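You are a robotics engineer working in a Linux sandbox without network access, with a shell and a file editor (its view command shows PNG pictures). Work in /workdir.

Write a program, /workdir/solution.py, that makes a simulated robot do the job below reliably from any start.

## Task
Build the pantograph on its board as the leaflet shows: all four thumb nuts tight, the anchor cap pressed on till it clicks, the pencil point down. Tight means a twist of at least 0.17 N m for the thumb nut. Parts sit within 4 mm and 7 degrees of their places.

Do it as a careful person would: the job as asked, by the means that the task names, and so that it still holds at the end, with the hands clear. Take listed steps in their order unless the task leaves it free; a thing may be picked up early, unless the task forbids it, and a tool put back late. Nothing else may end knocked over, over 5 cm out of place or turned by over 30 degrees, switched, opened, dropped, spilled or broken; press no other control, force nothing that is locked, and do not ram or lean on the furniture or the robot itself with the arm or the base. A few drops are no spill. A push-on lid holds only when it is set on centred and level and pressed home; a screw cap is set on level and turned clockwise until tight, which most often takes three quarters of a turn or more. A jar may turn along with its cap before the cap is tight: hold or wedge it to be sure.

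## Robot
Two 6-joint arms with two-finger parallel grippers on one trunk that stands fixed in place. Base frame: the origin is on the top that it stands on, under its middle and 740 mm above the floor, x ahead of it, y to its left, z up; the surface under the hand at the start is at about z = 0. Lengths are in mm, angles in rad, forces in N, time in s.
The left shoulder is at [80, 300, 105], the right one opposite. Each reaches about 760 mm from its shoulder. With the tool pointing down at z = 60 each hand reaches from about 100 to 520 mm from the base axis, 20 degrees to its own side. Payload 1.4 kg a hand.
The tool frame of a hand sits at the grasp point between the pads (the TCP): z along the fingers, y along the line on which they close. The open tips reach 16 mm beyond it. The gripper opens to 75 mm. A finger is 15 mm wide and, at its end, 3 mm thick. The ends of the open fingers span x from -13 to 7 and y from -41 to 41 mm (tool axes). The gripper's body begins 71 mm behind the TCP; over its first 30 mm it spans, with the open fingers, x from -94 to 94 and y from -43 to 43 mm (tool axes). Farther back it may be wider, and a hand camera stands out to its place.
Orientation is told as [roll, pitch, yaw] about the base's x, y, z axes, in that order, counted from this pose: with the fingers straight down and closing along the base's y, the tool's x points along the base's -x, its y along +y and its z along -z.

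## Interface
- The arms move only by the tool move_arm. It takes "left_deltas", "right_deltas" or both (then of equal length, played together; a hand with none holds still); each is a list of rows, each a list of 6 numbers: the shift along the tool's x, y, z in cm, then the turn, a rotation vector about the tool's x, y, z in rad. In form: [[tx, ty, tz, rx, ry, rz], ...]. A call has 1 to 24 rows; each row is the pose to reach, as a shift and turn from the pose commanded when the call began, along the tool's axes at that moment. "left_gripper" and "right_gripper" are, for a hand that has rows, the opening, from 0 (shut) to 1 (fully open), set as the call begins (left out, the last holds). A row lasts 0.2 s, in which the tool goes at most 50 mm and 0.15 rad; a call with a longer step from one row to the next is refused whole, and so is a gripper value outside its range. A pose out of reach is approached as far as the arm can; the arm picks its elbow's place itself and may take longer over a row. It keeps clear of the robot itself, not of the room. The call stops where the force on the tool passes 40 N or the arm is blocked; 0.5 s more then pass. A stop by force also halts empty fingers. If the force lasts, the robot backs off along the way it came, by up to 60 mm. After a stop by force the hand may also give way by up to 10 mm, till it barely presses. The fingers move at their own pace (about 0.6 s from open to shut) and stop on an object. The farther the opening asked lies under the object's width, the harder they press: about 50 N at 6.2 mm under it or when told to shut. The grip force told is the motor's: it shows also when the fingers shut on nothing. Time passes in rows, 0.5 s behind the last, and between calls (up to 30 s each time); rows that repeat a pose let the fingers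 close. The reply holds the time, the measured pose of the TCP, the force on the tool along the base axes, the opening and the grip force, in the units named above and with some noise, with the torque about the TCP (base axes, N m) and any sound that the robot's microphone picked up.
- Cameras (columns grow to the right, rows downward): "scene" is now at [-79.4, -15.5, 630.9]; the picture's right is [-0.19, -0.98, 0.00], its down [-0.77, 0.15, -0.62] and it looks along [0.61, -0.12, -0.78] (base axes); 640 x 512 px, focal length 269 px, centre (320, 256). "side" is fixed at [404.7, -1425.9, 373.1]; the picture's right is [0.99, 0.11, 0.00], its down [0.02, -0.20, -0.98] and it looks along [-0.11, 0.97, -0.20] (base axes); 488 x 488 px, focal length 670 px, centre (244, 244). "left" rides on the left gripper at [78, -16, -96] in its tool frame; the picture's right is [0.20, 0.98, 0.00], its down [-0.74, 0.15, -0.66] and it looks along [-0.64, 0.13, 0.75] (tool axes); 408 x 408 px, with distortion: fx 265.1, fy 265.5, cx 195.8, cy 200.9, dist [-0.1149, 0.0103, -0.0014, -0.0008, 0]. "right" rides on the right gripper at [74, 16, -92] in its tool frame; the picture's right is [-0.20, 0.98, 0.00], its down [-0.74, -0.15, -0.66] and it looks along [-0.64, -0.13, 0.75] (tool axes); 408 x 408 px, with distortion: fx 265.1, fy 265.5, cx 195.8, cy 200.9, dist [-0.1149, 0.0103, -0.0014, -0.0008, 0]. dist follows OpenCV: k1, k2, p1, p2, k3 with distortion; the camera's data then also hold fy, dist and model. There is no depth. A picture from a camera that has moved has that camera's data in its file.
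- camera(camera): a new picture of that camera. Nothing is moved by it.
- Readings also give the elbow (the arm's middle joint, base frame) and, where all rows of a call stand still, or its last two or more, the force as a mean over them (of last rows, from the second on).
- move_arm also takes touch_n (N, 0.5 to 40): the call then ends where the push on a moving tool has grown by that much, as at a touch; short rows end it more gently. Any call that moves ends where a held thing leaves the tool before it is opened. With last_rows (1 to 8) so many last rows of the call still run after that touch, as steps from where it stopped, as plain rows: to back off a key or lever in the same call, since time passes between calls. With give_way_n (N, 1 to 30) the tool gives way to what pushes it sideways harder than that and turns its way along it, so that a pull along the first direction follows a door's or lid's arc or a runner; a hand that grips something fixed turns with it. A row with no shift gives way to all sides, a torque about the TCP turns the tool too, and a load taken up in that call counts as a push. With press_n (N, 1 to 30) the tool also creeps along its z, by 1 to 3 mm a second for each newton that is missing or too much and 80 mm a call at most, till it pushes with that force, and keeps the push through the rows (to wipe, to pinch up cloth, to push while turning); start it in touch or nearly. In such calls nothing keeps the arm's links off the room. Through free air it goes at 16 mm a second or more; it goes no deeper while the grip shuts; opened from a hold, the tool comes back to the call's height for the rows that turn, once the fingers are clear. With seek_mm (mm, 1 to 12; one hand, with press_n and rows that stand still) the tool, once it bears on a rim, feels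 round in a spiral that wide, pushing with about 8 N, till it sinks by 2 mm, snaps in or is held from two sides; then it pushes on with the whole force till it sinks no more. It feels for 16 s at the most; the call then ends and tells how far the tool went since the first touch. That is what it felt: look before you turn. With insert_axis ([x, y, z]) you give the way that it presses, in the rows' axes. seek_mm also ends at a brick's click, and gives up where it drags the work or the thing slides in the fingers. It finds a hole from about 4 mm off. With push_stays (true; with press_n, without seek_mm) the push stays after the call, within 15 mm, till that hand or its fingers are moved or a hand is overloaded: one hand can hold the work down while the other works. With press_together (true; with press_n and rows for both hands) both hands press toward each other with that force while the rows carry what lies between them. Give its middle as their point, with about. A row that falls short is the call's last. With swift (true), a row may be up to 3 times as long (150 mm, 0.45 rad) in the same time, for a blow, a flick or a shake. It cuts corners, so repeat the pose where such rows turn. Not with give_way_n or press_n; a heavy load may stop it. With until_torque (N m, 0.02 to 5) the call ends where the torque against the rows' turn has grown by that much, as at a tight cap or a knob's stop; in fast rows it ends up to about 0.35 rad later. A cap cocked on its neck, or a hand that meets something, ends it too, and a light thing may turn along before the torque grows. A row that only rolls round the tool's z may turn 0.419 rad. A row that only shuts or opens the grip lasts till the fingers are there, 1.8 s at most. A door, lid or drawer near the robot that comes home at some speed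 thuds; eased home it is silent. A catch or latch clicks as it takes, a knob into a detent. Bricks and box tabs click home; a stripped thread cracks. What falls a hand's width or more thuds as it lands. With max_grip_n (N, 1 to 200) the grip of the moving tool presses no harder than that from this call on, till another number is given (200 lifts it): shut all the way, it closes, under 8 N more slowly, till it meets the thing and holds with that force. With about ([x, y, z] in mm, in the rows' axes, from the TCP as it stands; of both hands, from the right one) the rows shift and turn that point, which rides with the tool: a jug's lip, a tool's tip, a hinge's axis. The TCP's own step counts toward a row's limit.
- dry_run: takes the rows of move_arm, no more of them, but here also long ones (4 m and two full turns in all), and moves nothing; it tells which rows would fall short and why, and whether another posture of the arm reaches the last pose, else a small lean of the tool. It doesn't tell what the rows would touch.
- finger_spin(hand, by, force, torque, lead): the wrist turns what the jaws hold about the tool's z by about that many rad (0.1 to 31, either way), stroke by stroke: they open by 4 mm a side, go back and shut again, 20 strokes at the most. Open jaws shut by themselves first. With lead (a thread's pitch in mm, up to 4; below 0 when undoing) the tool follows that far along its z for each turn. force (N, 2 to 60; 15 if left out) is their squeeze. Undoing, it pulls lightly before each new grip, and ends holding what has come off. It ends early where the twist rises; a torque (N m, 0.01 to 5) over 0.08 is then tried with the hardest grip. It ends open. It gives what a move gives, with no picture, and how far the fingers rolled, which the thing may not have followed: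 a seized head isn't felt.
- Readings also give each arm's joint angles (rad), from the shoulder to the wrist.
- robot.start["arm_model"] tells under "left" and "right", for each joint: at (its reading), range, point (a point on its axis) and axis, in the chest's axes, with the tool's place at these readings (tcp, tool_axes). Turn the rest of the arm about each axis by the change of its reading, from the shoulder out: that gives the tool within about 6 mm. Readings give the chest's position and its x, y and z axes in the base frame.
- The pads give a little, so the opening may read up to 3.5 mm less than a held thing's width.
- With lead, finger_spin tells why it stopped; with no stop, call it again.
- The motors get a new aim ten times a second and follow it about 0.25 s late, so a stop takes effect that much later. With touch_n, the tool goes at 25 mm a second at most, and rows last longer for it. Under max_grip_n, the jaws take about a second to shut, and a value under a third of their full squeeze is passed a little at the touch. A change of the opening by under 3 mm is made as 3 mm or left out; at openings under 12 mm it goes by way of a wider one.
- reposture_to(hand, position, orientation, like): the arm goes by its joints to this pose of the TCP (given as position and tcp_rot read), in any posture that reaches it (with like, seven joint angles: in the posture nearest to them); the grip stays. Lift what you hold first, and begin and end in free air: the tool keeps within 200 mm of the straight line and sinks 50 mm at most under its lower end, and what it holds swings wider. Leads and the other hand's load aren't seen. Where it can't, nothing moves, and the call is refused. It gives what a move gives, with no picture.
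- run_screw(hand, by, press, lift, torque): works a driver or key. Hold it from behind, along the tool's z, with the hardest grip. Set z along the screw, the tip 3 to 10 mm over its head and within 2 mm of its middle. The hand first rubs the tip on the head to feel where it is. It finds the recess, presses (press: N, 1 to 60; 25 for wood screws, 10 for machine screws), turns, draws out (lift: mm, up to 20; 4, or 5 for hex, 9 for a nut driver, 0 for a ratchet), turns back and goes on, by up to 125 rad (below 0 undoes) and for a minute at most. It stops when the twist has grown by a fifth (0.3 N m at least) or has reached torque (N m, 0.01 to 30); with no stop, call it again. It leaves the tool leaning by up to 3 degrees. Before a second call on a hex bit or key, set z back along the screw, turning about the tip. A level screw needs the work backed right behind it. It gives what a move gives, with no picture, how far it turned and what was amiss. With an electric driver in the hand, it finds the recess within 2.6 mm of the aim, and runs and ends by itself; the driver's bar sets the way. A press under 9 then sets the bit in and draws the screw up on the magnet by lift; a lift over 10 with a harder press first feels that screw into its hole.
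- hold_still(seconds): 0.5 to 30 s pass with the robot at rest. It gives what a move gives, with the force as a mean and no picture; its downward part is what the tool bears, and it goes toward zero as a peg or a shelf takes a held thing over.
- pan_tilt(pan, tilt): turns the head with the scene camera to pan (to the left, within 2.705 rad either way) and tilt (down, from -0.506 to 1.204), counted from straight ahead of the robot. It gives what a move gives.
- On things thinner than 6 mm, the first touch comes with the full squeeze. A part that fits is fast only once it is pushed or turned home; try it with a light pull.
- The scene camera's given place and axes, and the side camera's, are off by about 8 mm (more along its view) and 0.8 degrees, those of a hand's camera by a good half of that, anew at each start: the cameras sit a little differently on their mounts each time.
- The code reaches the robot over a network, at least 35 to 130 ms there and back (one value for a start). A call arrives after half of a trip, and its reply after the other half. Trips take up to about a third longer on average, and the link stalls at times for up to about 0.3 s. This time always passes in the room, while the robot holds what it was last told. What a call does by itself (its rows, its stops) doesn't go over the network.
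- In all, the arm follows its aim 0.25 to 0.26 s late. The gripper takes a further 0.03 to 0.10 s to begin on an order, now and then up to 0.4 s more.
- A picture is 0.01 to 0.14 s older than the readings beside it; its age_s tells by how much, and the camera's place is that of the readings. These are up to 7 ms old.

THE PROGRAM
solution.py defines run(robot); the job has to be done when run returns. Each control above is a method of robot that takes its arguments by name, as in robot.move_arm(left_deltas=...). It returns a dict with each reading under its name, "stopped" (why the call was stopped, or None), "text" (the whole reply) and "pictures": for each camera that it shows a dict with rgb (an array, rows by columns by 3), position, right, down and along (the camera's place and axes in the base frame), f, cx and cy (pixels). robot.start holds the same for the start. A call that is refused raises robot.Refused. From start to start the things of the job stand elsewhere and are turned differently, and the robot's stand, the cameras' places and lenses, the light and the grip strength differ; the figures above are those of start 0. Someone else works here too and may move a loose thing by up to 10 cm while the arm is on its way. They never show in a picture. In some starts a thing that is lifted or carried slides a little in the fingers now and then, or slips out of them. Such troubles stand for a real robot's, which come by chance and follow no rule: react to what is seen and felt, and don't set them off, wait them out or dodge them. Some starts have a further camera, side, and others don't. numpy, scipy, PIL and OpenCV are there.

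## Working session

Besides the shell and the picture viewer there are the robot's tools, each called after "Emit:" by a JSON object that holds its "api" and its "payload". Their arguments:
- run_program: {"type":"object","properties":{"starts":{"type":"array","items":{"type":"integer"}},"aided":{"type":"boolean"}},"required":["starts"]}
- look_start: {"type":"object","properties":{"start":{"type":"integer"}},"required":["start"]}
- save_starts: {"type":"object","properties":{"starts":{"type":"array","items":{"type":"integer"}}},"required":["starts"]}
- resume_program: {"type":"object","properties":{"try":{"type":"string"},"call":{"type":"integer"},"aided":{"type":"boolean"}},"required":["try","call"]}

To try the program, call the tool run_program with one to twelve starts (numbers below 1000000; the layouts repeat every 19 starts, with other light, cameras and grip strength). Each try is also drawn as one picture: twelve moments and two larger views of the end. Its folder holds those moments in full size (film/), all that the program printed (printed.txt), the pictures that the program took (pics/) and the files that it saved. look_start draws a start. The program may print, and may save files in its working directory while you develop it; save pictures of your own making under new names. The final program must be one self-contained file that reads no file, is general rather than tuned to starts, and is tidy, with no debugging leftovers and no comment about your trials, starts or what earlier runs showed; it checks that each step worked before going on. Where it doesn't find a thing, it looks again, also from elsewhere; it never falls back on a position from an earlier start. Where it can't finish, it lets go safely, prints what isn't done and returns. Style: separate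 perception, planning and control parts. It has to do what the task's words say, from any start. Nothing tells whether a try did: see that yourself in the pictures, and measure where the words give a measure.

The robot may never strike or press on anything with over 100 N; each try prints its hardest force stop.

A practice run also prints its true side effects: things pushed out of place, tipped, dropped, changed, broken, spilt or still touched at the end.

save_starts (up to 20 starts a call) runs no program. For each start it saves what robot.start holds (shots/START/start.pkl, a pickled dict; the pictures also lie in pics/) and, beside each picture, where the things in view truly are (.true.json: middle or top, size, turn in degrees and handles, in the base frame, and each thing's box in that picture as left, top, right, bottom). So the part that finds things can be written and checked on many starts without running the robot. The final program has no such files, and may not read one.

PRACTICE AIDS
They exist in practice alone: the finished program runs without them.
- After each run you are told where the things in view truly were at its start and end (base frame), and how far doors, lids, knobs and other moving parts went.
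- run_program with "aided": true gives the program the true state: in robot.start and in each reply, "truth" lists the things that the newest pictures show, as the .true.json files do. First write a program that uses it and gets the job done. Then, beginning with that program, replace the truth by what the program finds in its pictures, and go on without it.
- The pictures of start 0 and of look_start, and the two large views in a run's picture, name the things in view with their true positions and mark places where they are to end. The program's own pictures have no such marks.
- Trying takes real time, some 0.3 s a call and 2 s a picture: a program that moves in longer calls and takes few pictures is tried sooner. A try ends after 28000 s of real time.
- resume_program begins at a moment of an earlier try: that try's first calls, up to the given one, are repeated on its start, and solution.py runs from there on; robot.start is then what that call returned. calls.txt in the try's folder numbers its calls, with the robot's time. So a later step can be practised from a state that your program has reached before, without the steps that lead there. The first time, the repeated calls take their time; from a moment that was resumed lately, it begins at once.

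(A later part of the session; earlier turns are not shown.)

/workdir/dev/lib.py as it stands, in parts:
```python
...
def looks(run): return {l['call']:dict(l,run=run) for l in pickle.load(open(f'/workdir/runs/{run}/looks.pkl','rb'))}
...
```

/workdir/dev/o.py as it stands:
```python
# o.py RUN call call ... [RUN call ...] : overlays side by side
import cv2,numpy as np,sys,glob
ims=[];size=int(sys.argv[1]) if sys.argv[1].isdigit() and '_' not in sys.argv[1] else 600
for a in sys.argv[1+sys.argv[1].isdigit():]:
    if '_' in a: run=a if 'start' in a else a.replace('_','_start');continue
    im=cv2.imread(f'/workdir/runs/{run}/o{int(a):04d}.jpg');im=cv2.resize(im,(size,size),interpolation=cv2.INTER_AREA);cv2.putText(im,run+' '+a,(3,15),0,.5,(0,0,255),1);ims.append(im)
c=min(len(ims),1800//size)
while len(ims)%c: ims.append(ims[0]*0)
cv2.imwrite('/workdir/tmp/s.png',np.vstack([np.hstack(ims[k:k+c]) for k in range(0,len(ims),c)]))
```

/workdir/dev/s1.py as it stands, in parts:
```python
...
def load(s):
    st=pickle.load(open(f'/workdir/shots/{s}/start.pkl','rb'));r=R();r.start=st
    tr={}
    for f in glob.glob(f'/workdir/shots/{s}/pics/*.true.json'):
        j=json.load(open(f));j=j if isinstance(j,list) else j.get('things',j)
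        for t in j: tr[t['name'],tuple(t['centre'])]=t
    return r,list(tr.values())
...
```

```bash
cd /workdir/dev; python - <<'E'
import pickle,numpy as np
for s in (17,12,5,14,9,2):
    L=pickle.load(open('/workdir/runs/037_start%d/looks.pkl'%s,'rb'))
    last=None
    for l in L:
        b=[t for t in l['truth'] or [] if t['name']=='pantograph board']
        if b:
            v=(*[int(x) for x in b[0]['centre'][:2]],int(b[0]['yaw']))
            if last is None or np.abs(np.subtract(v,last)).max()>=2: print(s,l['call'],v); last=v
E
grep -n "def shows" -A14 ../src/f_bench.py; grep -n "def likeness" -A25 ../src/e_finding.py
```

```text
17 8 (384, -16, -90)
17 1275 (363, -27, -82)
12 9 (346, -67, -90)
5 8 (376, 142, -91)
14 8 (301, 25, -93)
9 8 (329, 131, -89)
2 8 (326, 139, -90)
193:    def shows(self, part):
194-        """Whether the newest view has the part's colours where the part should be, or cannot tell."""
195-        return not likeness(self.view, Colours(self.view).unexplained(part), part, self.view.pose_of(part)) < 0.2
196-
197-    def in_tube(self, part):
198-        return [self.pose(self.tray) @ shift(*TUBE_SITE, TUBE_FLOOR)] if part.name == 'pencil' else []
199-
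200-    def ways_to_lie(self, terrain, part, sighting, most=None):
201-        eye = place_of(self.pose(self.view.camera))
202-        return [(pose, steady) for attitude, steady in attitudes(part.kind, yaw_of(sighting))[:most]
203-                for pose in resting_poses(terrain, part.kind, eye, sighting, attitude)]
204-
205-    def sight(self, part, place):
206-        """Where the newest view shows something like the part, as near to a place as may be."""
207-        found = part_sightings(self.view, Colours(self.view).unexplained(part), part, 4)
120:def likeness(view, evidence, part, pose):
121-    """How well the part, in a pose from the camera, covers its colours in the view and nothing else: 1 at best, and
122-    not a number where the view cannot tell."""
123-    reach = 2 * int(6 * view.focal[0] / max(np.linalg.norm(place_of(pose)), 100)) + 1
124-    whole, scores = view.silhouette([(solid, pose) for solid in part.solids], 0), []
125-    if whole.sum() < 8:
126-        return np.nan
127-    rays = view.rays(np.argwhere(whole)[:, ::-1].astype(float))
128-    depth, _, material = view.cast(rays, [(part, pose)])
129-    free = view.cast(rays, view.placed(but=part))[0] > depth - 3
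130-    for colour, image in evidence.items():
131-        own, mask = material == MATERIALS.index(colour), np.zeros(whole.shape, np.uint8)
132-        mask[whole] = own
133-        values = image[whole][own & free]
134-        if np.count_nonzero(values) > max(8, 0.3 * own.sum()):
135-            close = image[cv2.dilate(mask, np.ones((reach, reach))) > 0]
136-            scores.append(values.sum() / max(np.maximum(close, 0).sum(), np.abs(values).sum()))
137-    return np.mean(scores) if scores else np.nan
138-
139-
140-def end_patches(part):
141-    """Spots on a bar near its two ends, and spots beyond them."""
142-    half = part.solids[0].vertices[:, 0].max()
143-    return np.array([ring(5, BAR_THICKNESS, 8, (side * (half + beyond), 0)) for beyond in (-35, 30) for side in (-1, 1)])
144-
145-
```

```bash
cd /workdir/dev; ./lg 037_17 2300 2412 'zzz' 230 | head -120
```

```text
2305.5 c1250 look 1250 r: board 48 q0.98 d0.2/1; bar_board 49 q0.93 d1.0/2; plain_long_bar 52 q0.96 d0.2/0; short_bar 11 q0.84 d0.0/0; thumb_nut 44 q0.78 d0.1/0; anchor_cap 19 q0.95 d0.4/3
2305.5 c1250 grip check [-0.18 -0.03 0.21 -0.02 -0.73 -0.37] true-est [0.1 0.5] low 70.0/70.2 tilt 1/0
2307.7 c1252 look 1252 r: board 40 q0.98 d0.2/1; bar_board 44 q0.92 d0.4/1; plain_long_bar 49 q0.96 d0.1/1; thumb_nut 36 q0.80 d0.2/0
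2307.7 c1252 offset [-1.53 -1.02 11.28 0.19 7.52 0. ] true-est [0. 0.4] low 48.0/48.0 tilt 1/0
2307.7 c1252 line up [ 0.02 2.06 2.22 10.38 -6.54 0.06]
2309.3 c1253 line up [-0.55 -1.34 1.56 -4.11 -5.94 0.09]
2310.6 c1254 line up [ 0.3 -1.19 1.81 -1.7 -7.16 0.08]
2312.0 c1256 look 1256 r: board 39 q0.95 d0.4/1; bar_board 46 q0.91 d0.5/1; plain_long_bar 49 q0.96 d0.0/0; thumb_nut 22 q0.83 d0.1/0
2312.0 c1256 offset [ 0.66 0.48 10.9 2.96 -2.09 -0. ] true-est [0.3 0.9] low 47.0/47.7 tilt 0/0
2312.0 c1256 line up [ 0.24 -0.62 2.6 0.14 -3.87 0.05]
2313.4 c1258 look 1258 r: board 38 q0.97 d0.4/1; bar_board 45 q0.90 d0.2/1; plain_long_bar 48 q0.96 d0.2/0; thumb_nut 23 q0.85 d0.0/0
2313.4 c1258 offset [ 0.4 0.08 10.94 -0.12 -0.17 -0. ] true-est [0.1 0.3] low 47.0/47.8 tilt 0/0
2313.4 c1258 line up [-0. -0.2 2.56 3.29 -1.99 0.04]
2314.8 c1260 look 1260 r: board 40 q0.95 d0.4/1; bar_board 45 q0.92 d0.3/0; plain_long_bar 50 q0.96 d0.0/0; thumb_nut 25 q0.87 d0.1/0
2314.8 c1260 offset [ 0.68 0.05 12.93 0. -3.97 -0. ] true-est [-0.1 1. ] low 49.0/49.8 tilt 0/0
2314.8 c1260 line up [-0.05 -0.25 0.57 3.3 -2.65 0.09]
2316.8 c1261 sunk 1.5
2316.8 c1262 look 1262 r: board 37 q0.95 d0.4/1; bar_board 42 q0.90 d0.3/1; plain_long_bar 45 q0.91 d0.1/0; thumb_nut 17 q0.60 d0.0/0
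2316.8 c1262 offset [-0.48 0.31 1.01 2.93 19.75 -0. ] true-est [0.6 0.8] low 37.0/37.7 tilt 1/1
2318.5 c1263 press 6 [-0.4, -2.4, 4.4] 
2319.8 c1264 press 11 [2.2, 2.8, 12.3] 
2321.2 c1265 press 16 [-2.3, -2.3, 13.7] 
2322.6 c1266 press 21 [-1.4, -0.3, 19.2] 
2323.9 c1267 press 26 [-0.1, -1.6, 23.1] 
2325.3 c1268 press 31 [-2.5, -4.5, 25.7] 
2326.6 c1269 STOPPED stopped in row 4 (right hand): the arm was blocked; the commanded pose is now the measured one
2326.6 c1269 press 36 [0.7, 0.8, 3.3] 
2328.5 c1271 SETBACK the anchor cap has not clicked
2339.2 c1275 look 1275 r: !board 27 q0.11 d1.5/3; !board 205 q0.16 d2.0/4; !board 198 q0.23 d7.3/21; anchor_cap 19 q0.95 d0.5/11
2339.2 c1275 grip check [ 0.14 0.07 0.36 1.72 -5.08 -4.07] true-est [ 8.2 44.4] low 23.0/24.9 tilt 7/0
2343.1 c1277 set down true-est [ 8.6 44.4] low 0.0/1.5 tilt 6/1
2350.6 c1282 MOVED pantograph board [ 11.25 -19.92 0.57 1.02 0.93 130.6 ]
2350.6 c1282 look 1282 r: !board 34 q0.03 d1.1/2; !board 44 q0.02 d0.4/1; board 62 q0.87 d23.1/131; board 44 q0.87 d0.7/5
2350.6 c1282 guesses 12 False 1.00 S0 z-0 [((0.97), 0.9)] | 0.97 u17 z1 [((0.98), 0.95)] | 0.96 u17 z1 [((0.98), 0.95)] | 0.96 u21 z0 [((0.98), 0.94)]
2357.2 c1284 look 1284 r: board 39 q0.89 d0.9/4
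2357.2 c1284 guesses 12 False 1.00 S0 z1 [((0.97), 0.9), ((0.97), 0.93)] | 0.96 u2 z2 [((0.98), 0.95), ((0.97), 0.93)] | 0.96 u0 z2 [((0.98), 0.95), ((0.97), 0.94)] | 0.96 u1 z2 [((0.98), 0.94), ((0.97), 0.94)]
2357.2 c1284 ADOPTED anchor cap true-est [0.9 0.6] low 0.0/0.0 tilt 0/0
2357.2 c1284 PLAN anchor cap cost 0.8 take 0.5 direct 0.8 left final grip [ 0. 0. 19.5] lean -0 q [-1.35 0.71 -0.3 -0.38 -0.03 -0.24] [-0.7 0.34 0.13 -0.44 -0.03 0.02]
2376.6 c1291 look 1291 l: anchor_cap 31 q0.97 d0.4/29; board 44 q0.77 d0.9/7; anchor_cap 31 q0.97 d1.0/63
2378.8 c1293 look 1293 l: board 32 q0.82 d0.5/3; pivot_board 9 q0.90 d0.4/1; anchor_cap 31 q0.97 d0.6/60
2382.1 c1296 look 1296 l: board 20 q0.92 d0.3/1; anchor_cap 30 q0.85 d0.4/21
2384.6 c1299 look 1299 l: board 21 q0.80 d0.1/1; anchor_cap 31 q0.89 d0.2/47
2384.6 c1299 before grip true-est [1.2 1.7] low 0.0/0.0 tilt 0/0
2386.9 c1301 gripped 17.2 49.7
2386.9 c1301 in hand [ -0.39 -0.21 0.29 -13.7 5.43 -16.03]
2388.9 c1303 look 1303 l: board 35 q0.80 d0.3/1; anchor_cap 13 q0.93 d0.4/3
2388.9 c1303 grip check [-0.26 0.07 0.15 0.43 1.97 0.14] true-est [1.5 1.7] low 16.0/15.8 tilt 1/1
2393.7 c1306 look 1306 l: board 78 q0.91 d1.9/3; bar_board 16 q0.76 d1.1/2; plain_long_bar 38 q0.89 d0.2/1; short_bar 20 q0.76 d0.1/1; thumb_nut 28 q0.68 d0.0/0; thumb_nut 51 q0.88 d0.4/2; anchor_cap 12 q0.92 d0.2/0
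2393.7 c1306 grip check [-0.1 -0. 0.09 -0.12 1.59 -0.27] true-est [ 1.3 -0. ] low 65.0/65.8 tilt 1/1
2395.8 c1308 look 1308 l: board 77 q0.90 d0.3/0; bar_board 14 q0.73 d0.3/0; plain_long_bar 30 q0.84 d0.2/0; short_bar 18 q0.68 d0.0/1; thumb_nut 30 q0.84 d0.1/0; thumb_nut 50 q0.77 d0.2/3
2395.8 c1308 offset [-1.15 -1.23 15.72 0.14 -1.59 0. ] true-est [ 1.9 -0.1] low 52.0/52.6 tilt 1/0
2395.8 c1308 line up [ 2.57 -0.64 0. -14.36 -16.04 -0.23]
2397.4 c1309 line up [-0.6 0.87 0. -4.96 -4.92 -0.22]
2398.6 c1311 look 1311 l: board 76 q0.83 d0.4/1; bar_board 12 q0.71 d0.3/1; plain_long_bar 32 q0.85 d0.2/0; short_bar 18 q0.74 d0.0/0; thumb_nut 34 q0.80 d0.1/0; thumb_nut 50 q0.80 d0.1/2
2398.6 c1311 offset [ 1.22 -0.22 15.37 0.25 -10.06 0. ] true-est [ 1.5 -0.5] low 51.0/52.1 tilt 1/1
2398.6 c1311 line up [ 0.06 0.11 0. -8.09 -8.45 -0.22]
2400.7 c1312 sunk 1.5
2400.7 c1313 look 1313 l: board 65 q0.87 d0.7/1; bar_board 11 q0.82 d0.3/0; plain_long_bar 15 q0.62 d0.2/1; !short_bar 11 q0.67 d0.1/1; thumb_nut 14 q0.79 d0.0/0; thumb_nut 32 q0.81 d0.2/1
2400.7 c1313 offset [-1.71 -0.02 2.17 2.07 37.57 0. ] true-est [ 1.4 -0.3] low 38.0/38.7 tilt 2/2
2402.4 c1314 press 6 [0.1, -0.9, 4.1] 
2403.7 c1315 press 11 [0.5, -0.4, 9.1] 
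2405.1 c1316 press 16 [-1.9, 1.6, 13.1] : snap
2410.2 c1321 look 1321 l: board 76 q0.91 d1.2/2; bar_board 15 q0.92 d0.6/1; plain_long_bar 75 q0.92 d0.3/1; short_bar 13 q0.64 d0.1/0; thumb_nut 50 q0.72 d0.1/1; thumb_nut 49 q0.81 d0.1/2; anchor_cap 27 q0.96 d0.3/5
2410.2 c1321 SEATED anchor cap [-0.19 0.02 -0.09 -4.06 1.78 0. ] true-est [0.4 0.5] low 37.0/36.7 tilt 0/0
2410.2 c1321 CHECKPOINT 1321 cpu 159
2410.2 c1321 DONE anchor cap 1
2410.2 c1321 CHECKPOINT 1321 cpu 160
```

```bash
cd /workdir/dev; cat p3.py; python p3.py 037_17 2314 2336 v; ./lg 037_17 2271 2300 'look' 250; for s in 12 5 14 9 2; do grep -h "press\|PLAN anchor cap" ../runs/037_start$s/log.txt | cut -c1-220; done
```

```text
exec(open('lib.py').read())
np.set_printoptions(precision=1)
run=sys.argv[1].replace('_','_start');t0,t1=map(float,sys.argv[2:4])
M=pickle.load(open(f'/workdir/runs/{run}/moves.pkl','rb'))
for t,h,q0,aim0,chunk,q1,F in M:
    if t0<=t<=t1:
        print('%.1f'%t,h,'q0',(q0*1e3).round(),'dq',((q1-q0)*1e3).round(),'F',F)
        if len(sys.argv)>4: print(((chunk-q0)*1e3).round()[-8:])
2314.8 right q0 [1014.  796. -654. -457.   21.  114.] dq [-1. -3. -1.  2. -0. -1.] F [-0.4 -1.6 -0.5 -0.  -0.   0. ]
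[[  0.   0.   0.   0.   0.   0.]
 [  0. -64.   0.  17. -20. -27.]
 [  0.   0.   0.   0.   0.   0.]]
2316.8 right q0 [1013.  792. -655. -456.   21.  112.] dq [ 0. 27.  0. -1.  0.  1.] F [-4.  -5.9  0.  -0.  -0.   0. ]
[[ 0. 31.  0.  0.  0.  0.]
 [ 0. 37.  0.  0.  0.  0.]
 [ 0. 44.  0.  0.  0.  0.]
 [ 0. 50.  0.  0.  0.  0.]
 [ 0. 55.  0.  0.  0.  0.]
 [ 0. 55.  0.  0.  0.  0.]]
2318.5 right q0 [1013.  819. -655. -456.   21.  113.] dq [-0. -2.  6. -3.  0.  0.] F [-0.4 -2.4  4.4  0.1 -0.   0. ]
[[ 0. 18. 10.  7. -1.  0.]
 [ 0. 35. 21. 14. -1.  0.]
 [ 0. 35. 21. 14. -1.  0.]
 [ 0. 35. 21. 14. -1.  0.]]
2319.8 right q0 [1013.  817. -650. -459.   21.  113.] dq [ 1.  4. -4.  3.  0. -1.] F [ 2.2  2.8 12.3  0.  -0.  -0. ]
[[ 0. 52. 24. 24. -2.  0.]
 [ 0. 67. 32. 30. -2.  0.]
 [ 0. 67. 32. 30. -2.  0.]
 [ 0. 67. 32. 30. -2.  0.]]
2321.2 right q0 [1014.  820. -654. -456.   22.  113.] dq [ 1.  1.  2. -1. -0.  0.] F [-2.3 -2.3 13.7  0.1 -0.1  0. ]
[[-1. 78. 45. 32. -3.  1.]
 [-1. 93. 54. 38. -4.  1.]
 [-1. 93. 54. 38. -4.  1.]
 [-1. 93. 54. 38. -4.  1.]]
2322.6 right q0 [1014.  821. -652. -457.   21.  113.] dq [-0. -0.  3.  0.  0.  1.] F [-1.4 -0.3 19.2  0.2 -0.1 -0. ]
[[ -2. 107.  60.  45.  -4.   1.]
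 [ -2. 121.  69.  51.  -5.   1.]
 [ -2. 121.  69.  51.  -5.   1.]
 [ -2. 121.  69.  51.  -5.   1.]]
2323.9 right q0 [1014.  821. -649. -457.   21.  114.] dq [ 0.  2.  6.  2. -0.  0.] F [-0.1 -1.6 23.1  0.2 -0.1  0. ]
[[ -1. 136.  75.  57.  -5.   0.]
 [ -1. 151.  83.  63.  -6.   0.]
 [ -1. 151.  83.  63.  -6.   0.]
 [ -1. 151.  83.  63.  -6.   0.]]
2325.3 right q0 [1014.  823. -643. -455.   21.  114.] dq [ 2. 13. -3.  7. -1. -1.] F [-2.5 -4.5 25.7  0.3 -0.1  0. ]
[[ -2. 164.  86.  68.  -6.   0.]
 [ -2. 178.  95.  74.  -7.   1.]
 [ -2. 178.  95.  74.  -7.   1.]
 [ -2. 178.  95.  74.  -7.   1.]]
2326.6 right q0 [1017.  836. -646. -448.   20.  113.] dq [ -3. -15. -13.  -4.   1.  -1.] F [ 0.7  0.8  3.3  0.1  0.  -0. ]
[[ -4. 180. 106.  73.  -6.   1.]
 [ -4. 195. 115.  79.  -7.   2.]
 [ -4. 195. 115.  79.  -7.   2.]
 [ -4. 195. 115.  79.  -7.   2.]]
2328.5 right q0 [1012.  822. -664. -450.   24.  114.] dq [0. 0. 0. 0. 0. 0.] F [3.4 3.8 2.  0.1 0.  0. ]
[[ 2. -1.  5. -2. -3. -1.]
 [ 2. -1.  5. -2. -3. -1.]
 [ 2. -1.  5. -2. -3. -1.]]
2331.7 right q0 [1012.  822. -664. -450.   24.  114.] dq [  -0.   61. -149.  139.    6.   -0.] F [-0.4 -0.3 -8.3  0.2  0.1 -0. ]
[[  -0.   37. -120.  108.    0.    0.]
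 [  -0.   40. -136.  120.    0.    0.]
 [  -1.   44. -151.  133.    0.    1.]
 [  -1.   47. -167.  145.    0.    1.]
 [  -1.   51. -183.  157.    0.    1.]
 [  -1.   53. -195.  161.    0.    1.]
 [  -1.   53. -195.  161.    0.    1.]
 [  -1.   30. -174.  144.    0.    1.]]
2334.1 right q0 [1012.  883. -812. -311.   30.  113.] dq [-0.  1. 18. -8.  4.  1.] F [-0.4  0.2 -7.9  0.1 -0.1 -0. ]
[[ -0. -45.  19.  -1.   0.   0.]
 [ -1. -68.  22.  -1.   0.   0.]
 [ -1. -79.  22.  -0.   0.   0.]
 [ -1. -82.  22.  -0.   0.   0.]
 [ -1. -82.  22.  -0.   0.   0.]
 [ -1. -59.   7.  -0.   0.   0.]]
2271.1 c1230 DONE thumb nut on the tracer pivot 0
2271.1 c1230 CHECKPOINT 1230 cpu 147
2277.6 c1233 guesses 12 False 0.99 S0 z-0 [((0.96), 0.89)] | 0.96 S90 z-0 [((0.93), 0.87)] | 0.93 u16 z-1 [((0.97), 0.9)] | 0.93 u13 z-0 [((0.97), 0.89)]
2284.2 c1235 guesses 12 False 0.98 S0 z-0 [((0.96), 0.89), ((0.9), 0.9)] | 0.93 u2 z-0 [((0.97), 0.9), ((0.95), 0.92)] | 0.93 u2 z-0 [((0.97), 0.89), ((0.93), 0.91)] | 0.92 u1 z-0 [((0.93), 0.89), ((0.95), 0.91)]
2284.2 c1235 ADOPTED anchor cap true-est [-0.1 -0.3] low 0.0/-0.0 tilt 0/0
2284.2 c1235 PLAN anchor cap cost 4.8 take 2.7 direct 4.8 right final grip [-3.71 0. 20.73] lean -18 q [ 0.15 0.54 -0.02 -0.81 -0.09 -0.2 ] [ 1.01 0.79 -0.6 -0.5 -0. 0.05]
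2294.0 c1243 before grip true-est [-0.5 0.2] low 0.0/-0.2 tilt 0/0
2296.3 c1245 gripped 16.8 50.5
2296.3 c1245 in hand [ 0.19 -0.06 0.66 -9.91 3.7 -6.27]
2298.3 c1247 grip check [-0.12 -0.01 0.14 -0.18 -0.01 0.38] true-est [-0.7 -0.3] low 14.0/14.2 tilt 1/1
2506.6 c1335 PLAN anchor cap cost 1.1 take 0.3 direct 1.1 right final grip [ 0.   0.  19.5] lean -0 q [-0.14  0.45  0.04 -0.51 -0.01  0.04] [ 0.93  0.66 -0.37 -0.31  0.01 -1.35]
2538.3 c1359 press 6 [1.1, 0.8, 5.7] 
2539.7 c1360 press 11 [1.2, 1.6, 10.7] 
2541.1 c1361 press 16 [2.1, 3.2, 17.0] 
2542.5 c1362 press 21 [-2.3, -1.9, 18.1] 
2543.9 c1363 press 26 [-0.8, -1.0, 24.0] : snap
2345.1 c1213 PLAN anchor cap cost 6.3 take 0.3 direct 8.6 right relay grip [ 0.   0.  19.5] lean -0 q [ 0.34  0.22  0.36 -0.59  0.02 -0.03] [ 1.28  0.29  0.32 -0.64  0.03  0.07]
2386.2 c1237 PLAN anchor cap cost 0.7 take 0.3 direct 0.7 left final grip [ 0.   0.  19.5] lean -0 q [-1.28  0.48  0.06 -0.52 -0.04 -0.01] [-0.07  0.18  0.34 -0.48 -0.02  0.01]
2446.5 c1271 press 6 [0.1, -0.6, 3.6] 
2447.9 c1272 press 11 [0.7, -0.4, 8.6] 
2449.4 c1273 press 16 [-0.4, 0.1, 13.7] 
2450.8 c1274 press 21 [1.1, -0.3, 20.3] : snap
3206.8 c1596 PLAN anchor cap cost 2.6 take 0.9 direct 2.6 right final grip [ 2.49  0.   20.5 ] lean 12 q [-0.33  0.45  0.1  -0.38  0.08 -0.32] [ 1.04  0.79 -0.54 -0.35  0.22 -1.88]
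3239.4 c1620 press 6 [2.2, 3.5, 6.7] 
3240.8 c1621 press 11 [-3.9, -4.8, 7.0] 
3242.2 c1622 press 16 [0.3, 0.3, 16.3] 
3243.7 c1623 press 21 [1.3, 1.4, 19.6] : snap
2352.7 c1263 PLAN anchor cap cost 6.4 take 0.4 direct 8.5 right relay grip [ 0.   0.  19.5] lean -0 q [ 0.44  0.1   0.49 -0.65 -0.    0.42] [ 1.29  0.28  0.33 -0.68  0.    0.05]
2393.8 c1287 PLAN anchor cap cost 0.7 take 0.3 direct 0.7 left final grip [ 0.   0.  19.5] lean -0 q [-1.29  0.49  0.04 -0.56 -0.02 -0.  ] [-0.19 -0.05  0.58 -0.54 -0.01 -0.09]
2449.0 c1318 press 6 [-1.7, 0.8, 4.4] 
2450.3 c1319 press 11 [-1.9, 0.9, 8.7] 
2451.7 c1320 press 16 [-0.5, 0.3, 14.0] 
2453.1 c1321 press 21 [-1.0, 0.5, 17.6] 
2454.4 c1322 press 26 [0.6, 0.0, 22.2] : snap
2272.6 c1197 PLAN anchor cap cost 17.0 take 6.1 direct inf right relay grip [ 9.66  0.   18.16] lean 54 q [ 0.45  0.44  0.19 -0.95 -0.58 -0.89] [ 1.11  0.35  0.51 -1.07  0.56 -1.87]
2328.5 c1227 PLAN anchor cap cost 0.7 take 0.3 direct 0.7 left final grip [ 0.   0.  19.5] lean -0 q [-1.32  0.07  0.6  -0.66 -0.   -0.06] [-0.15 -0.03  0.56 -0.51  0.01 -0.07]
2371.3 c1253 press 6 [-0.9, 0.7, 4.8] 
2372.7 c1254 press 11 [0.9, 0.1, 9.8] 
2374.1 c1255 press 16 [-0.1, 1.0, 13.1] 
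2375.5 c1256 press 21 [1.9, -1.0, 19.1] 
2376.8 c1257 press 26 [-0.7, 0.5, 22.7] 
2378.2 c1258 press 31 [0.6, 0.3, 26.2] : snap
```

```bash
cd /workdir/dev; python o.py 500 037_17 1262 1275; grep -n "1269\|1268\|1270" ../runs/037_start17/calls.txt | cut -c1-400 | head
```

```text
1268:1268 2325.3 s move_arm
1269:1269 2326.6 s move_arm
1270:1270 2327.3 s reposture_to
```

View /workdir/tmp/s.png

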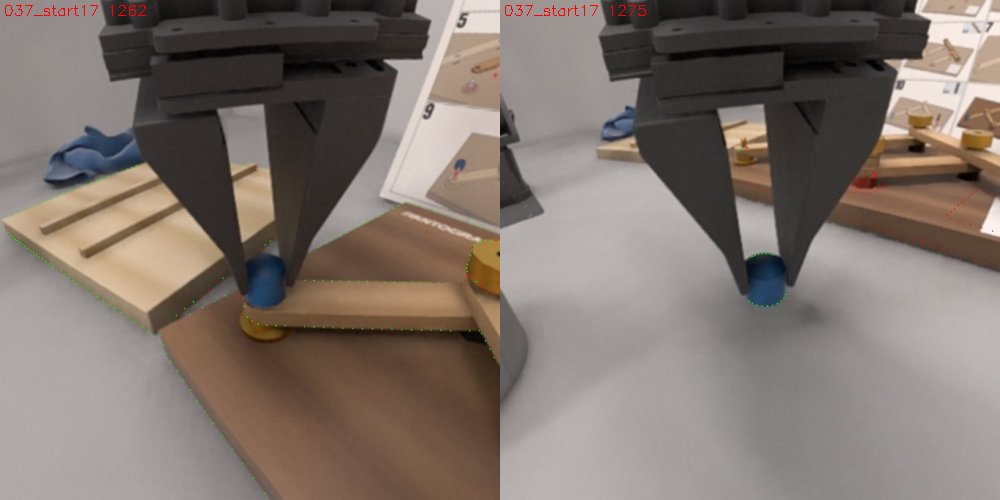

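```bash
cd /workdir/dev; python - <<'E'
import pickle,numpy as np
L=pickle.load(open('/workdir/runs/037_start17/looks.pkl','rb'))
for l in L:
    if l['call'] in (1260,1262,1313,1321):
        for t in l['truth']:
            if t['name'] in('anchor cap',): print(l['call'],t)
E
for s in 12 5 14 9 2; do grep -h -B3 "press 6 " ../runs/037_start$s/log.txt | grep offset | cut -c1-220; done; cat ../src/f_bench.py
```

```text
1260 {'name': 'anchor cap', 'centre': [322.0, 120.0, 58.0], 'size': [18.0, 18.0, 18.0], 'yaw': 164.0, 'tilt': 0, 'foot_top_z': [49.0, 67.0]}
1262 {'name': 'anchor cap', 'centre': [322.0, 119.0, 46.0], 'size': [18.0, 18.0, 18.0], 'yaw': 164.0, 'tilt': 1, 'foot_top_z': [37.0, 56.0]}
1313 {'name': 'anchor cap', 'centre': [283.0, 98.0, 48.0], 'size': [18.0, 18.0, 18.0], 'yaw': -151.0, 'tilt': 2, 'foot_top_z': [38.0, 57.0]}
1321 {'name': 'anchor cap', 'centre': [283.0, 98.0, 46.0], 'size': [18.0, 18.0, 18.0], 'yaw': -151.0, 'tilt': 0, 'foot_top_z': [37.0, 55.0]}
2536.7 c1358 offset [ -0.88   0.08   2.28 -26.65   9.27  -0.  ] true-est [ 0.7 -1. ] low 38.0/38.8 tilt 2/2
2444.7 c1270 offset [-1.02  0.09  2.14  5.01 29.22  0.  ] true-est [0.6 0.5] low 38.0/38.7 tilt 2/2
3237.7 c1619 offset [ -0.46   0.37   2.05 -12.63   9.71  -0.  ] true-est [-1. -1.] low 38.0/38.6 tilt 1/1
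2447.4 c1317 offset [-1.   -0.16  1.73 -4.1  32.02  0.  ] true-est [ 1.3 -0.3] low 38.0/38.5 tilt 1/2
2369.7 c1252 offset [-1.21 -0.37  2.18 -3.18 39.91  0.  ] true-est [ 0.2 -1.3] low 38.0/38.8 tilt 2/2


# ======================================================================================================
# Perception: keeping track of the things on the table
# ======================================================================================================

PART_NAMES = ('pencil', 'socket bar', 'plain long bar', *['short bar'] * 2, 'tracer pivot', *['black pivot'] * 3,
              *['thumb nut'] * 4, 'anchor cap')
FACING_ROBOT = np.arange(-130, -49, 4) * DEG


class Bench:
    """The robot's two hands and all that it knows of the table. seated holds the parts that are built in, and
    astray tells that a board is no longer where it is thought to be."""

    def __init__(self, robot):
        self.robot, self.world = robot, World()
        add = self.world.add
        self.hands = [Hand(robot, self.world, name) for name in HANDS]
        for hand, other in zip(self.hands, self.hands[::-1]):
            hand.other = other
        self.head = add('head', [], None, np.eye(4))
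        self.head_camera = add('camera', [], self.head, np.eye(4), spread(6, 6, 11, 0.01, 0.01, 0.01))
        self.stand, self.leaflet = add('stand', stand_solids(), None, np.eye(4)), add('leaflet', leaflet_solids())
        self.board = add('pantograph board', board_solids())
        self.rack, self.tray = add('bar board', rack_solids()), add('pivot board', tray_solids())
        self.boards = [self.board, self.rack, self.tray]
        self.parts = [add(name, KINDS[name].solids) for name in PART_NAMES]
        self.seated, self.astray, self.view = [], False, None

    def pose(self, body):
        return self.world.pose(body)

    def middle(self, part):
        return carry(self.pose(part), part.kind.middle)

    def loose(self):
        return [part for part in self.parts if part not in self.seated and all(part is not hand.held for hand in self.hands)]

    def board_near(self, place):
        return min(self.boards, key=lambda board: apart(place_of(board.pose), place))

    def forget(self, body):
        self.world.put(body, None, None, np.zeros((6, 6)))

    def unsettle(self, body, distance, angle):
        self.world.doubt(body, sliding(self.pose(body), distance, angle))

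    def lay(self, part, pose, covariance):
        """Starts the estimate of a loose part, counted from the board that it lies on, if any."""
        under = [board for board in self.boards
                 if (np.abs(place_of(inverse(self.pose(board)) @ pose)) < board.solids[0].vertices.max(0))[:2].all()]
        parent = under[0] if under else None
        self.world.put(part, parent, inverse(self.pose(parent)) @ pose, covariance)

    def gripped(self, hand, part, grip):
        """The part is now between the jaws, which have centred it and laid their faces against it."""
        world = self.world
        world.hand_over(part, hand.model)
        hand.held = part
        say('in hand', twist_of(part.pose @ grip) * [1, 1, 1, 1e3, 1e3, 1e3])  # DEV
        axes = adjoint(grip @ shift(0, 0, 8))
        world.doubt(part, axes @ spread(0.4, 2, 0.3, 0.04, 0.01, 0.04) @ axes.T)
        world.doubt(part, spread(0, 0, 0, 0, 0, 0.2 * part.kind.is_pivot))
        trust = np.diag([0, 1 / 0.2 ** 2, 0, 1 / 0.006 ** 2, 0, part.kind.is_bar / 0.006 ** 2])
        back = np.linalg.inv(axes)
        world.fuse(hand.model, part, inverse(grip), back.T @ trust @ back, np.zeros((6, 6)))

    # Measuring things that are about where they are thought to be

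    def fit(self, body, extra=0.0, whole=False):
        """Fits a body to the newest view; extra is more doubt about its pose."""
        pose, matrix = self.world.between(self.view.camera, body)
        covariance = matrix @ self.world.covariance @ matrix.T + extra
        fit = track(self.view, body, pose, covariance, whole)
        log_fit(self.view, body, pose, covariance, fit)  # DEV
        return fit

    def measure(self, body, extra=None, least=0.0):
        """Takes a good fit into the estimate. Where the body is not where it should be, tries with extra doubt."""
        fit, camera = self.fit(body), self.view.camera
        if extra is not None and fit.expected > 12 and fit.quality < 0.7:
            first, second = self.fit(body, whole=True), self.fit(body, extra, whole=True)
            if second.quality > max(first.quality + 0.2, 0.72) and second.support > first.support + 6:
                say('MOVED', body.name, twist_of(inverse(first.pose) @ second.pose) * [1, 1, 1, 1e3, 1e3, 1e3])  # DEV
                self.world.doubt(body, extra)
                self.world.fuse(camera, body, second.seen, second.information, spread(*[0.5] * 3, *[0.003] * 3))
                fit = self.fit(body)
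        if fit.good and fit.quality > least:
            floor = spread(*[0.05] * 3, *[2e-4] * 3) if body in self.boards else spread(*[0.2] * 3, *[0.005] * 3)
            self.world.fuse(camera, body, fit.seen, fit.information, floor)
        return fit

    def look(self, hand, part=None, extra=None):
        """Takes a picture with the hand's camera, measures the boards and what is built, and gives the part's fit."""
        view = self.view = View(self.world, hand.camera, self.robot.camera(camera=hand.name)['pictures'][hand.name])
        if hand.held is None and hand.width > 12 and hand.finger_looks < 6:
            hand.finger_looks += 1
            for finger in hand.fingers:
                self.measure(finger)
            view.mask_fingers()

        def distance(body):
            return np.linalg.norm(place_of(view.pose_of(body)))

        for board in sorted(self.boards, key=distance):
            if distance(board) < 420:
                self.follow_board(board)
        for other in self.seated:
            if other is not part and distance(other) < 240:
                self.measure(other)
        fit = part and self.measure(part, extra)
        log_look(self, hand)  # DEV
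        return fit

    def follow_board(self, board):
        for distance, angle in ((6, 0.04), (20, 0.08)):
            fit = self.measure(board, sliding(self.pose(board), distance, angle))
            if fit.expected < 50 or fit.quality > 0.25:
                return
        if not self.astray:
            self.astray = True
            raise Setback(f'the {board.name} is no longer where it was')

    # Finding things

    def survey(self, pan=0.0):
        """Takes a picture from the head, and finds in it the boards and parts that are not where they were."""
        self.robot.pan_tilt(pan=pan, tilt=1.0)
        picture = self.robot.camera(camera='scene')['pictures']['scene']
        self.head.pose = camera_pose(picture)
        self.view = View(self.world, self.head_camera, picture)
        self.find_boards()
        if all(board.known for board in self.boards):
            self.find_parts()
        log_look(self, None)  # DEV

    def find_boards(self):
        view, lost = self.view, [board for board in self.boards if not (board.known and self.measure(board).good)]
        if not lost:
            return
        colours = Colours(view)

        def matches(board, woods, top, count):
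            found = sightings(view, colours.evidence(*woods), board.solids[0].vertices, top, FACING_ROBOT, 6, count)
            return [pose @ shift(0, 0, -top) for score, pose in found if score > 0.25]

        walnut, pine = matches(self.board, ['walnut'], BOARD_TOP, 1), matches(self.rack, ['pine', 'beech'], PINE_TOP, 2)
        if self.rack.known:
            pine.sort(key=lambda pose: apart(place_of(pose), place_of(self.rack.pose)))
        else:
            beech, back = colours.evidence('beech'), inverse(self.pose(view.camera))
            pine.sort(key=lambda pose: -beech[view.silhouette([(self.rack.solids[0], back @ pose)], 0)].mean())
        for board, pose in [*zip([self.board], walnut), *zip([self.rack, self.tray], pine if len(pine) == 2 else [])]:
            if board in lost:
                self.world.put(board, None, pose, sliding(pose, 7, 0.04))
                self.measure(board)
        if self.board.known and not self.leaflet.known:
            pose = self.board.pose @ shift(25, 160, 0)
            self.world.put(self.leaflet, None, pose, spread(40, 22, 0.1, 1e-3, 1e-3, 0.06))
            fit = max((self.fit(self.leaflet) for _ in range(4)), key=lambda fit: fit.support)
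            self.leaflet.pose = self.pose(view.camera) @ fit.pose if fit.quality > 0.3 else pose

    def find_parts(self, but=None):
        """Forgets the loose parts that the newest view does not show in their places, and seeks those that are lost."""
        colours, loose = Colours(self.view), [part for part in self.loose() if part is not but]
        terrain = Terrain(self.world, loose)
        for part in loose:
            if part.known and plausibility(self.view, colours.unexplained(part), part, self.view.pose_of(part)) < 0.1:
                self.forget(part)
        for part in loose:
            if not part.known:
                self.find(part, colours.unexplained(part), terrain)

    def find(self, part, evidence, terrain):
        """Lays a part where it best fits the newest view, lying in its usual way; a place far from its board counts less."""
        def score(pose):
            return plausibility(self.view, evidence, part, inverse(self.pose(self.view.camera)) @ pose)

        poses = [pose for _, sighting in part_sightings(self.view, evidence, part, 3)
                 for pose, _ in self.ways_to_lie(terrain, part, sighting, 2 if part.name == 'socket bar' else 1)]
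        ways = [(np.nan_to_num(score(pose)) * np.interp(apart(place_of(pose), self.home(part)), (350, 600), (1, 0.15)), pose)
                for pose in poses]
        ways += [(max(0.3, 3 * np.nan_to_num(score(pose), nan=1)), pose) for pose in self.in_tube(part)]
        best, pose = max(ways, key=lambda way: way[0], default=(0, None))
        say('found', part.name, '%.2f' % best, pose is not None and (place_of(pose), tilt_of(pose) / DEG))  # DEV
        if best > 0.15:
            self.lay(part, pose, sliding(pose, 4, 0.05))

    def home(self, part):
        return place_of((self.rack if part.kind.is_bar else self.tray).pose)

    def shows(self, part):
        """Whether the newest view has the part's colours where the part should be, or cannot tell."""
        return not likeness(self.view, Colours(self.view).unexplained(part), part, self.view.pose_of(part)) < 0.2

    def in_tube(self, part):
        return [self.pose(self.tray) @ shift(*TUBE_SITE, TUBE_FLOOR)] if part.name == 'pencil' else []

    def ways_to_lie(self, terrain, part, sighting, most=None):
        eye = place_of(self.pose(self.view.camera))
        return [(pose, steady) for attitude, steady in attitudes(part.kind, yaw_of(sighting))[:most]
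                for pose in resting_poses(terrain, part.kind, eye, sighting, attitude)]

    def sight(self, part, place):
        """Where the newest view shows something like the part, as near to a place as may be."""
        found = part_sightings(self.view, Colours(self.view).unexplained(part), part, 4)
        return max(found, key=lambda pair: pair[0] - apart(place_of(pair[1]), place) / 80, default=(0, None))[1]

    def guesses(self, part, sighting):
        """The ways that the part may lie at a sighting."""
        near = self.board_near(place_of(sighting))
        ways = self.ways_to_lie(Terrain(self.world, self.loose()), part, sighting)
        ways += [(pose, False) for pose in self.in_tube(part) if apart(place_of(pose), place_of(sighting)) < 70]
        self.lay(part, sighting, sliding(sighting, 4, 0.05))
        return [Guess(self.world, part, near, pose, steady) for pose, steady in ways]

    def weed(self, guesses, count):
        """Tests guesses against the newest view and keeps the best."""
        evidence = Colours(self.view).unexplained(guesses[0].part) if guesses else None
        return sorted((guess for guess in guesses if guess.test(self.view, evidence)), key=lambda guess: -guess.score)[:count]

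    def adopt(self, guess):
        """Takes a guess for the truth; another part that was thought to be there is not."""
        part, pose = guess.part, self.pose(guess.near) @ guess.settled()
        self.lay(part, pose, guess.doubt(pose))
        self.measure(part, least=0.7)
        for other in self.loose():
            if other is not part and other.known and apart(self.middle(other), self.middle(part)) < 17:
                self.forget(other)
```

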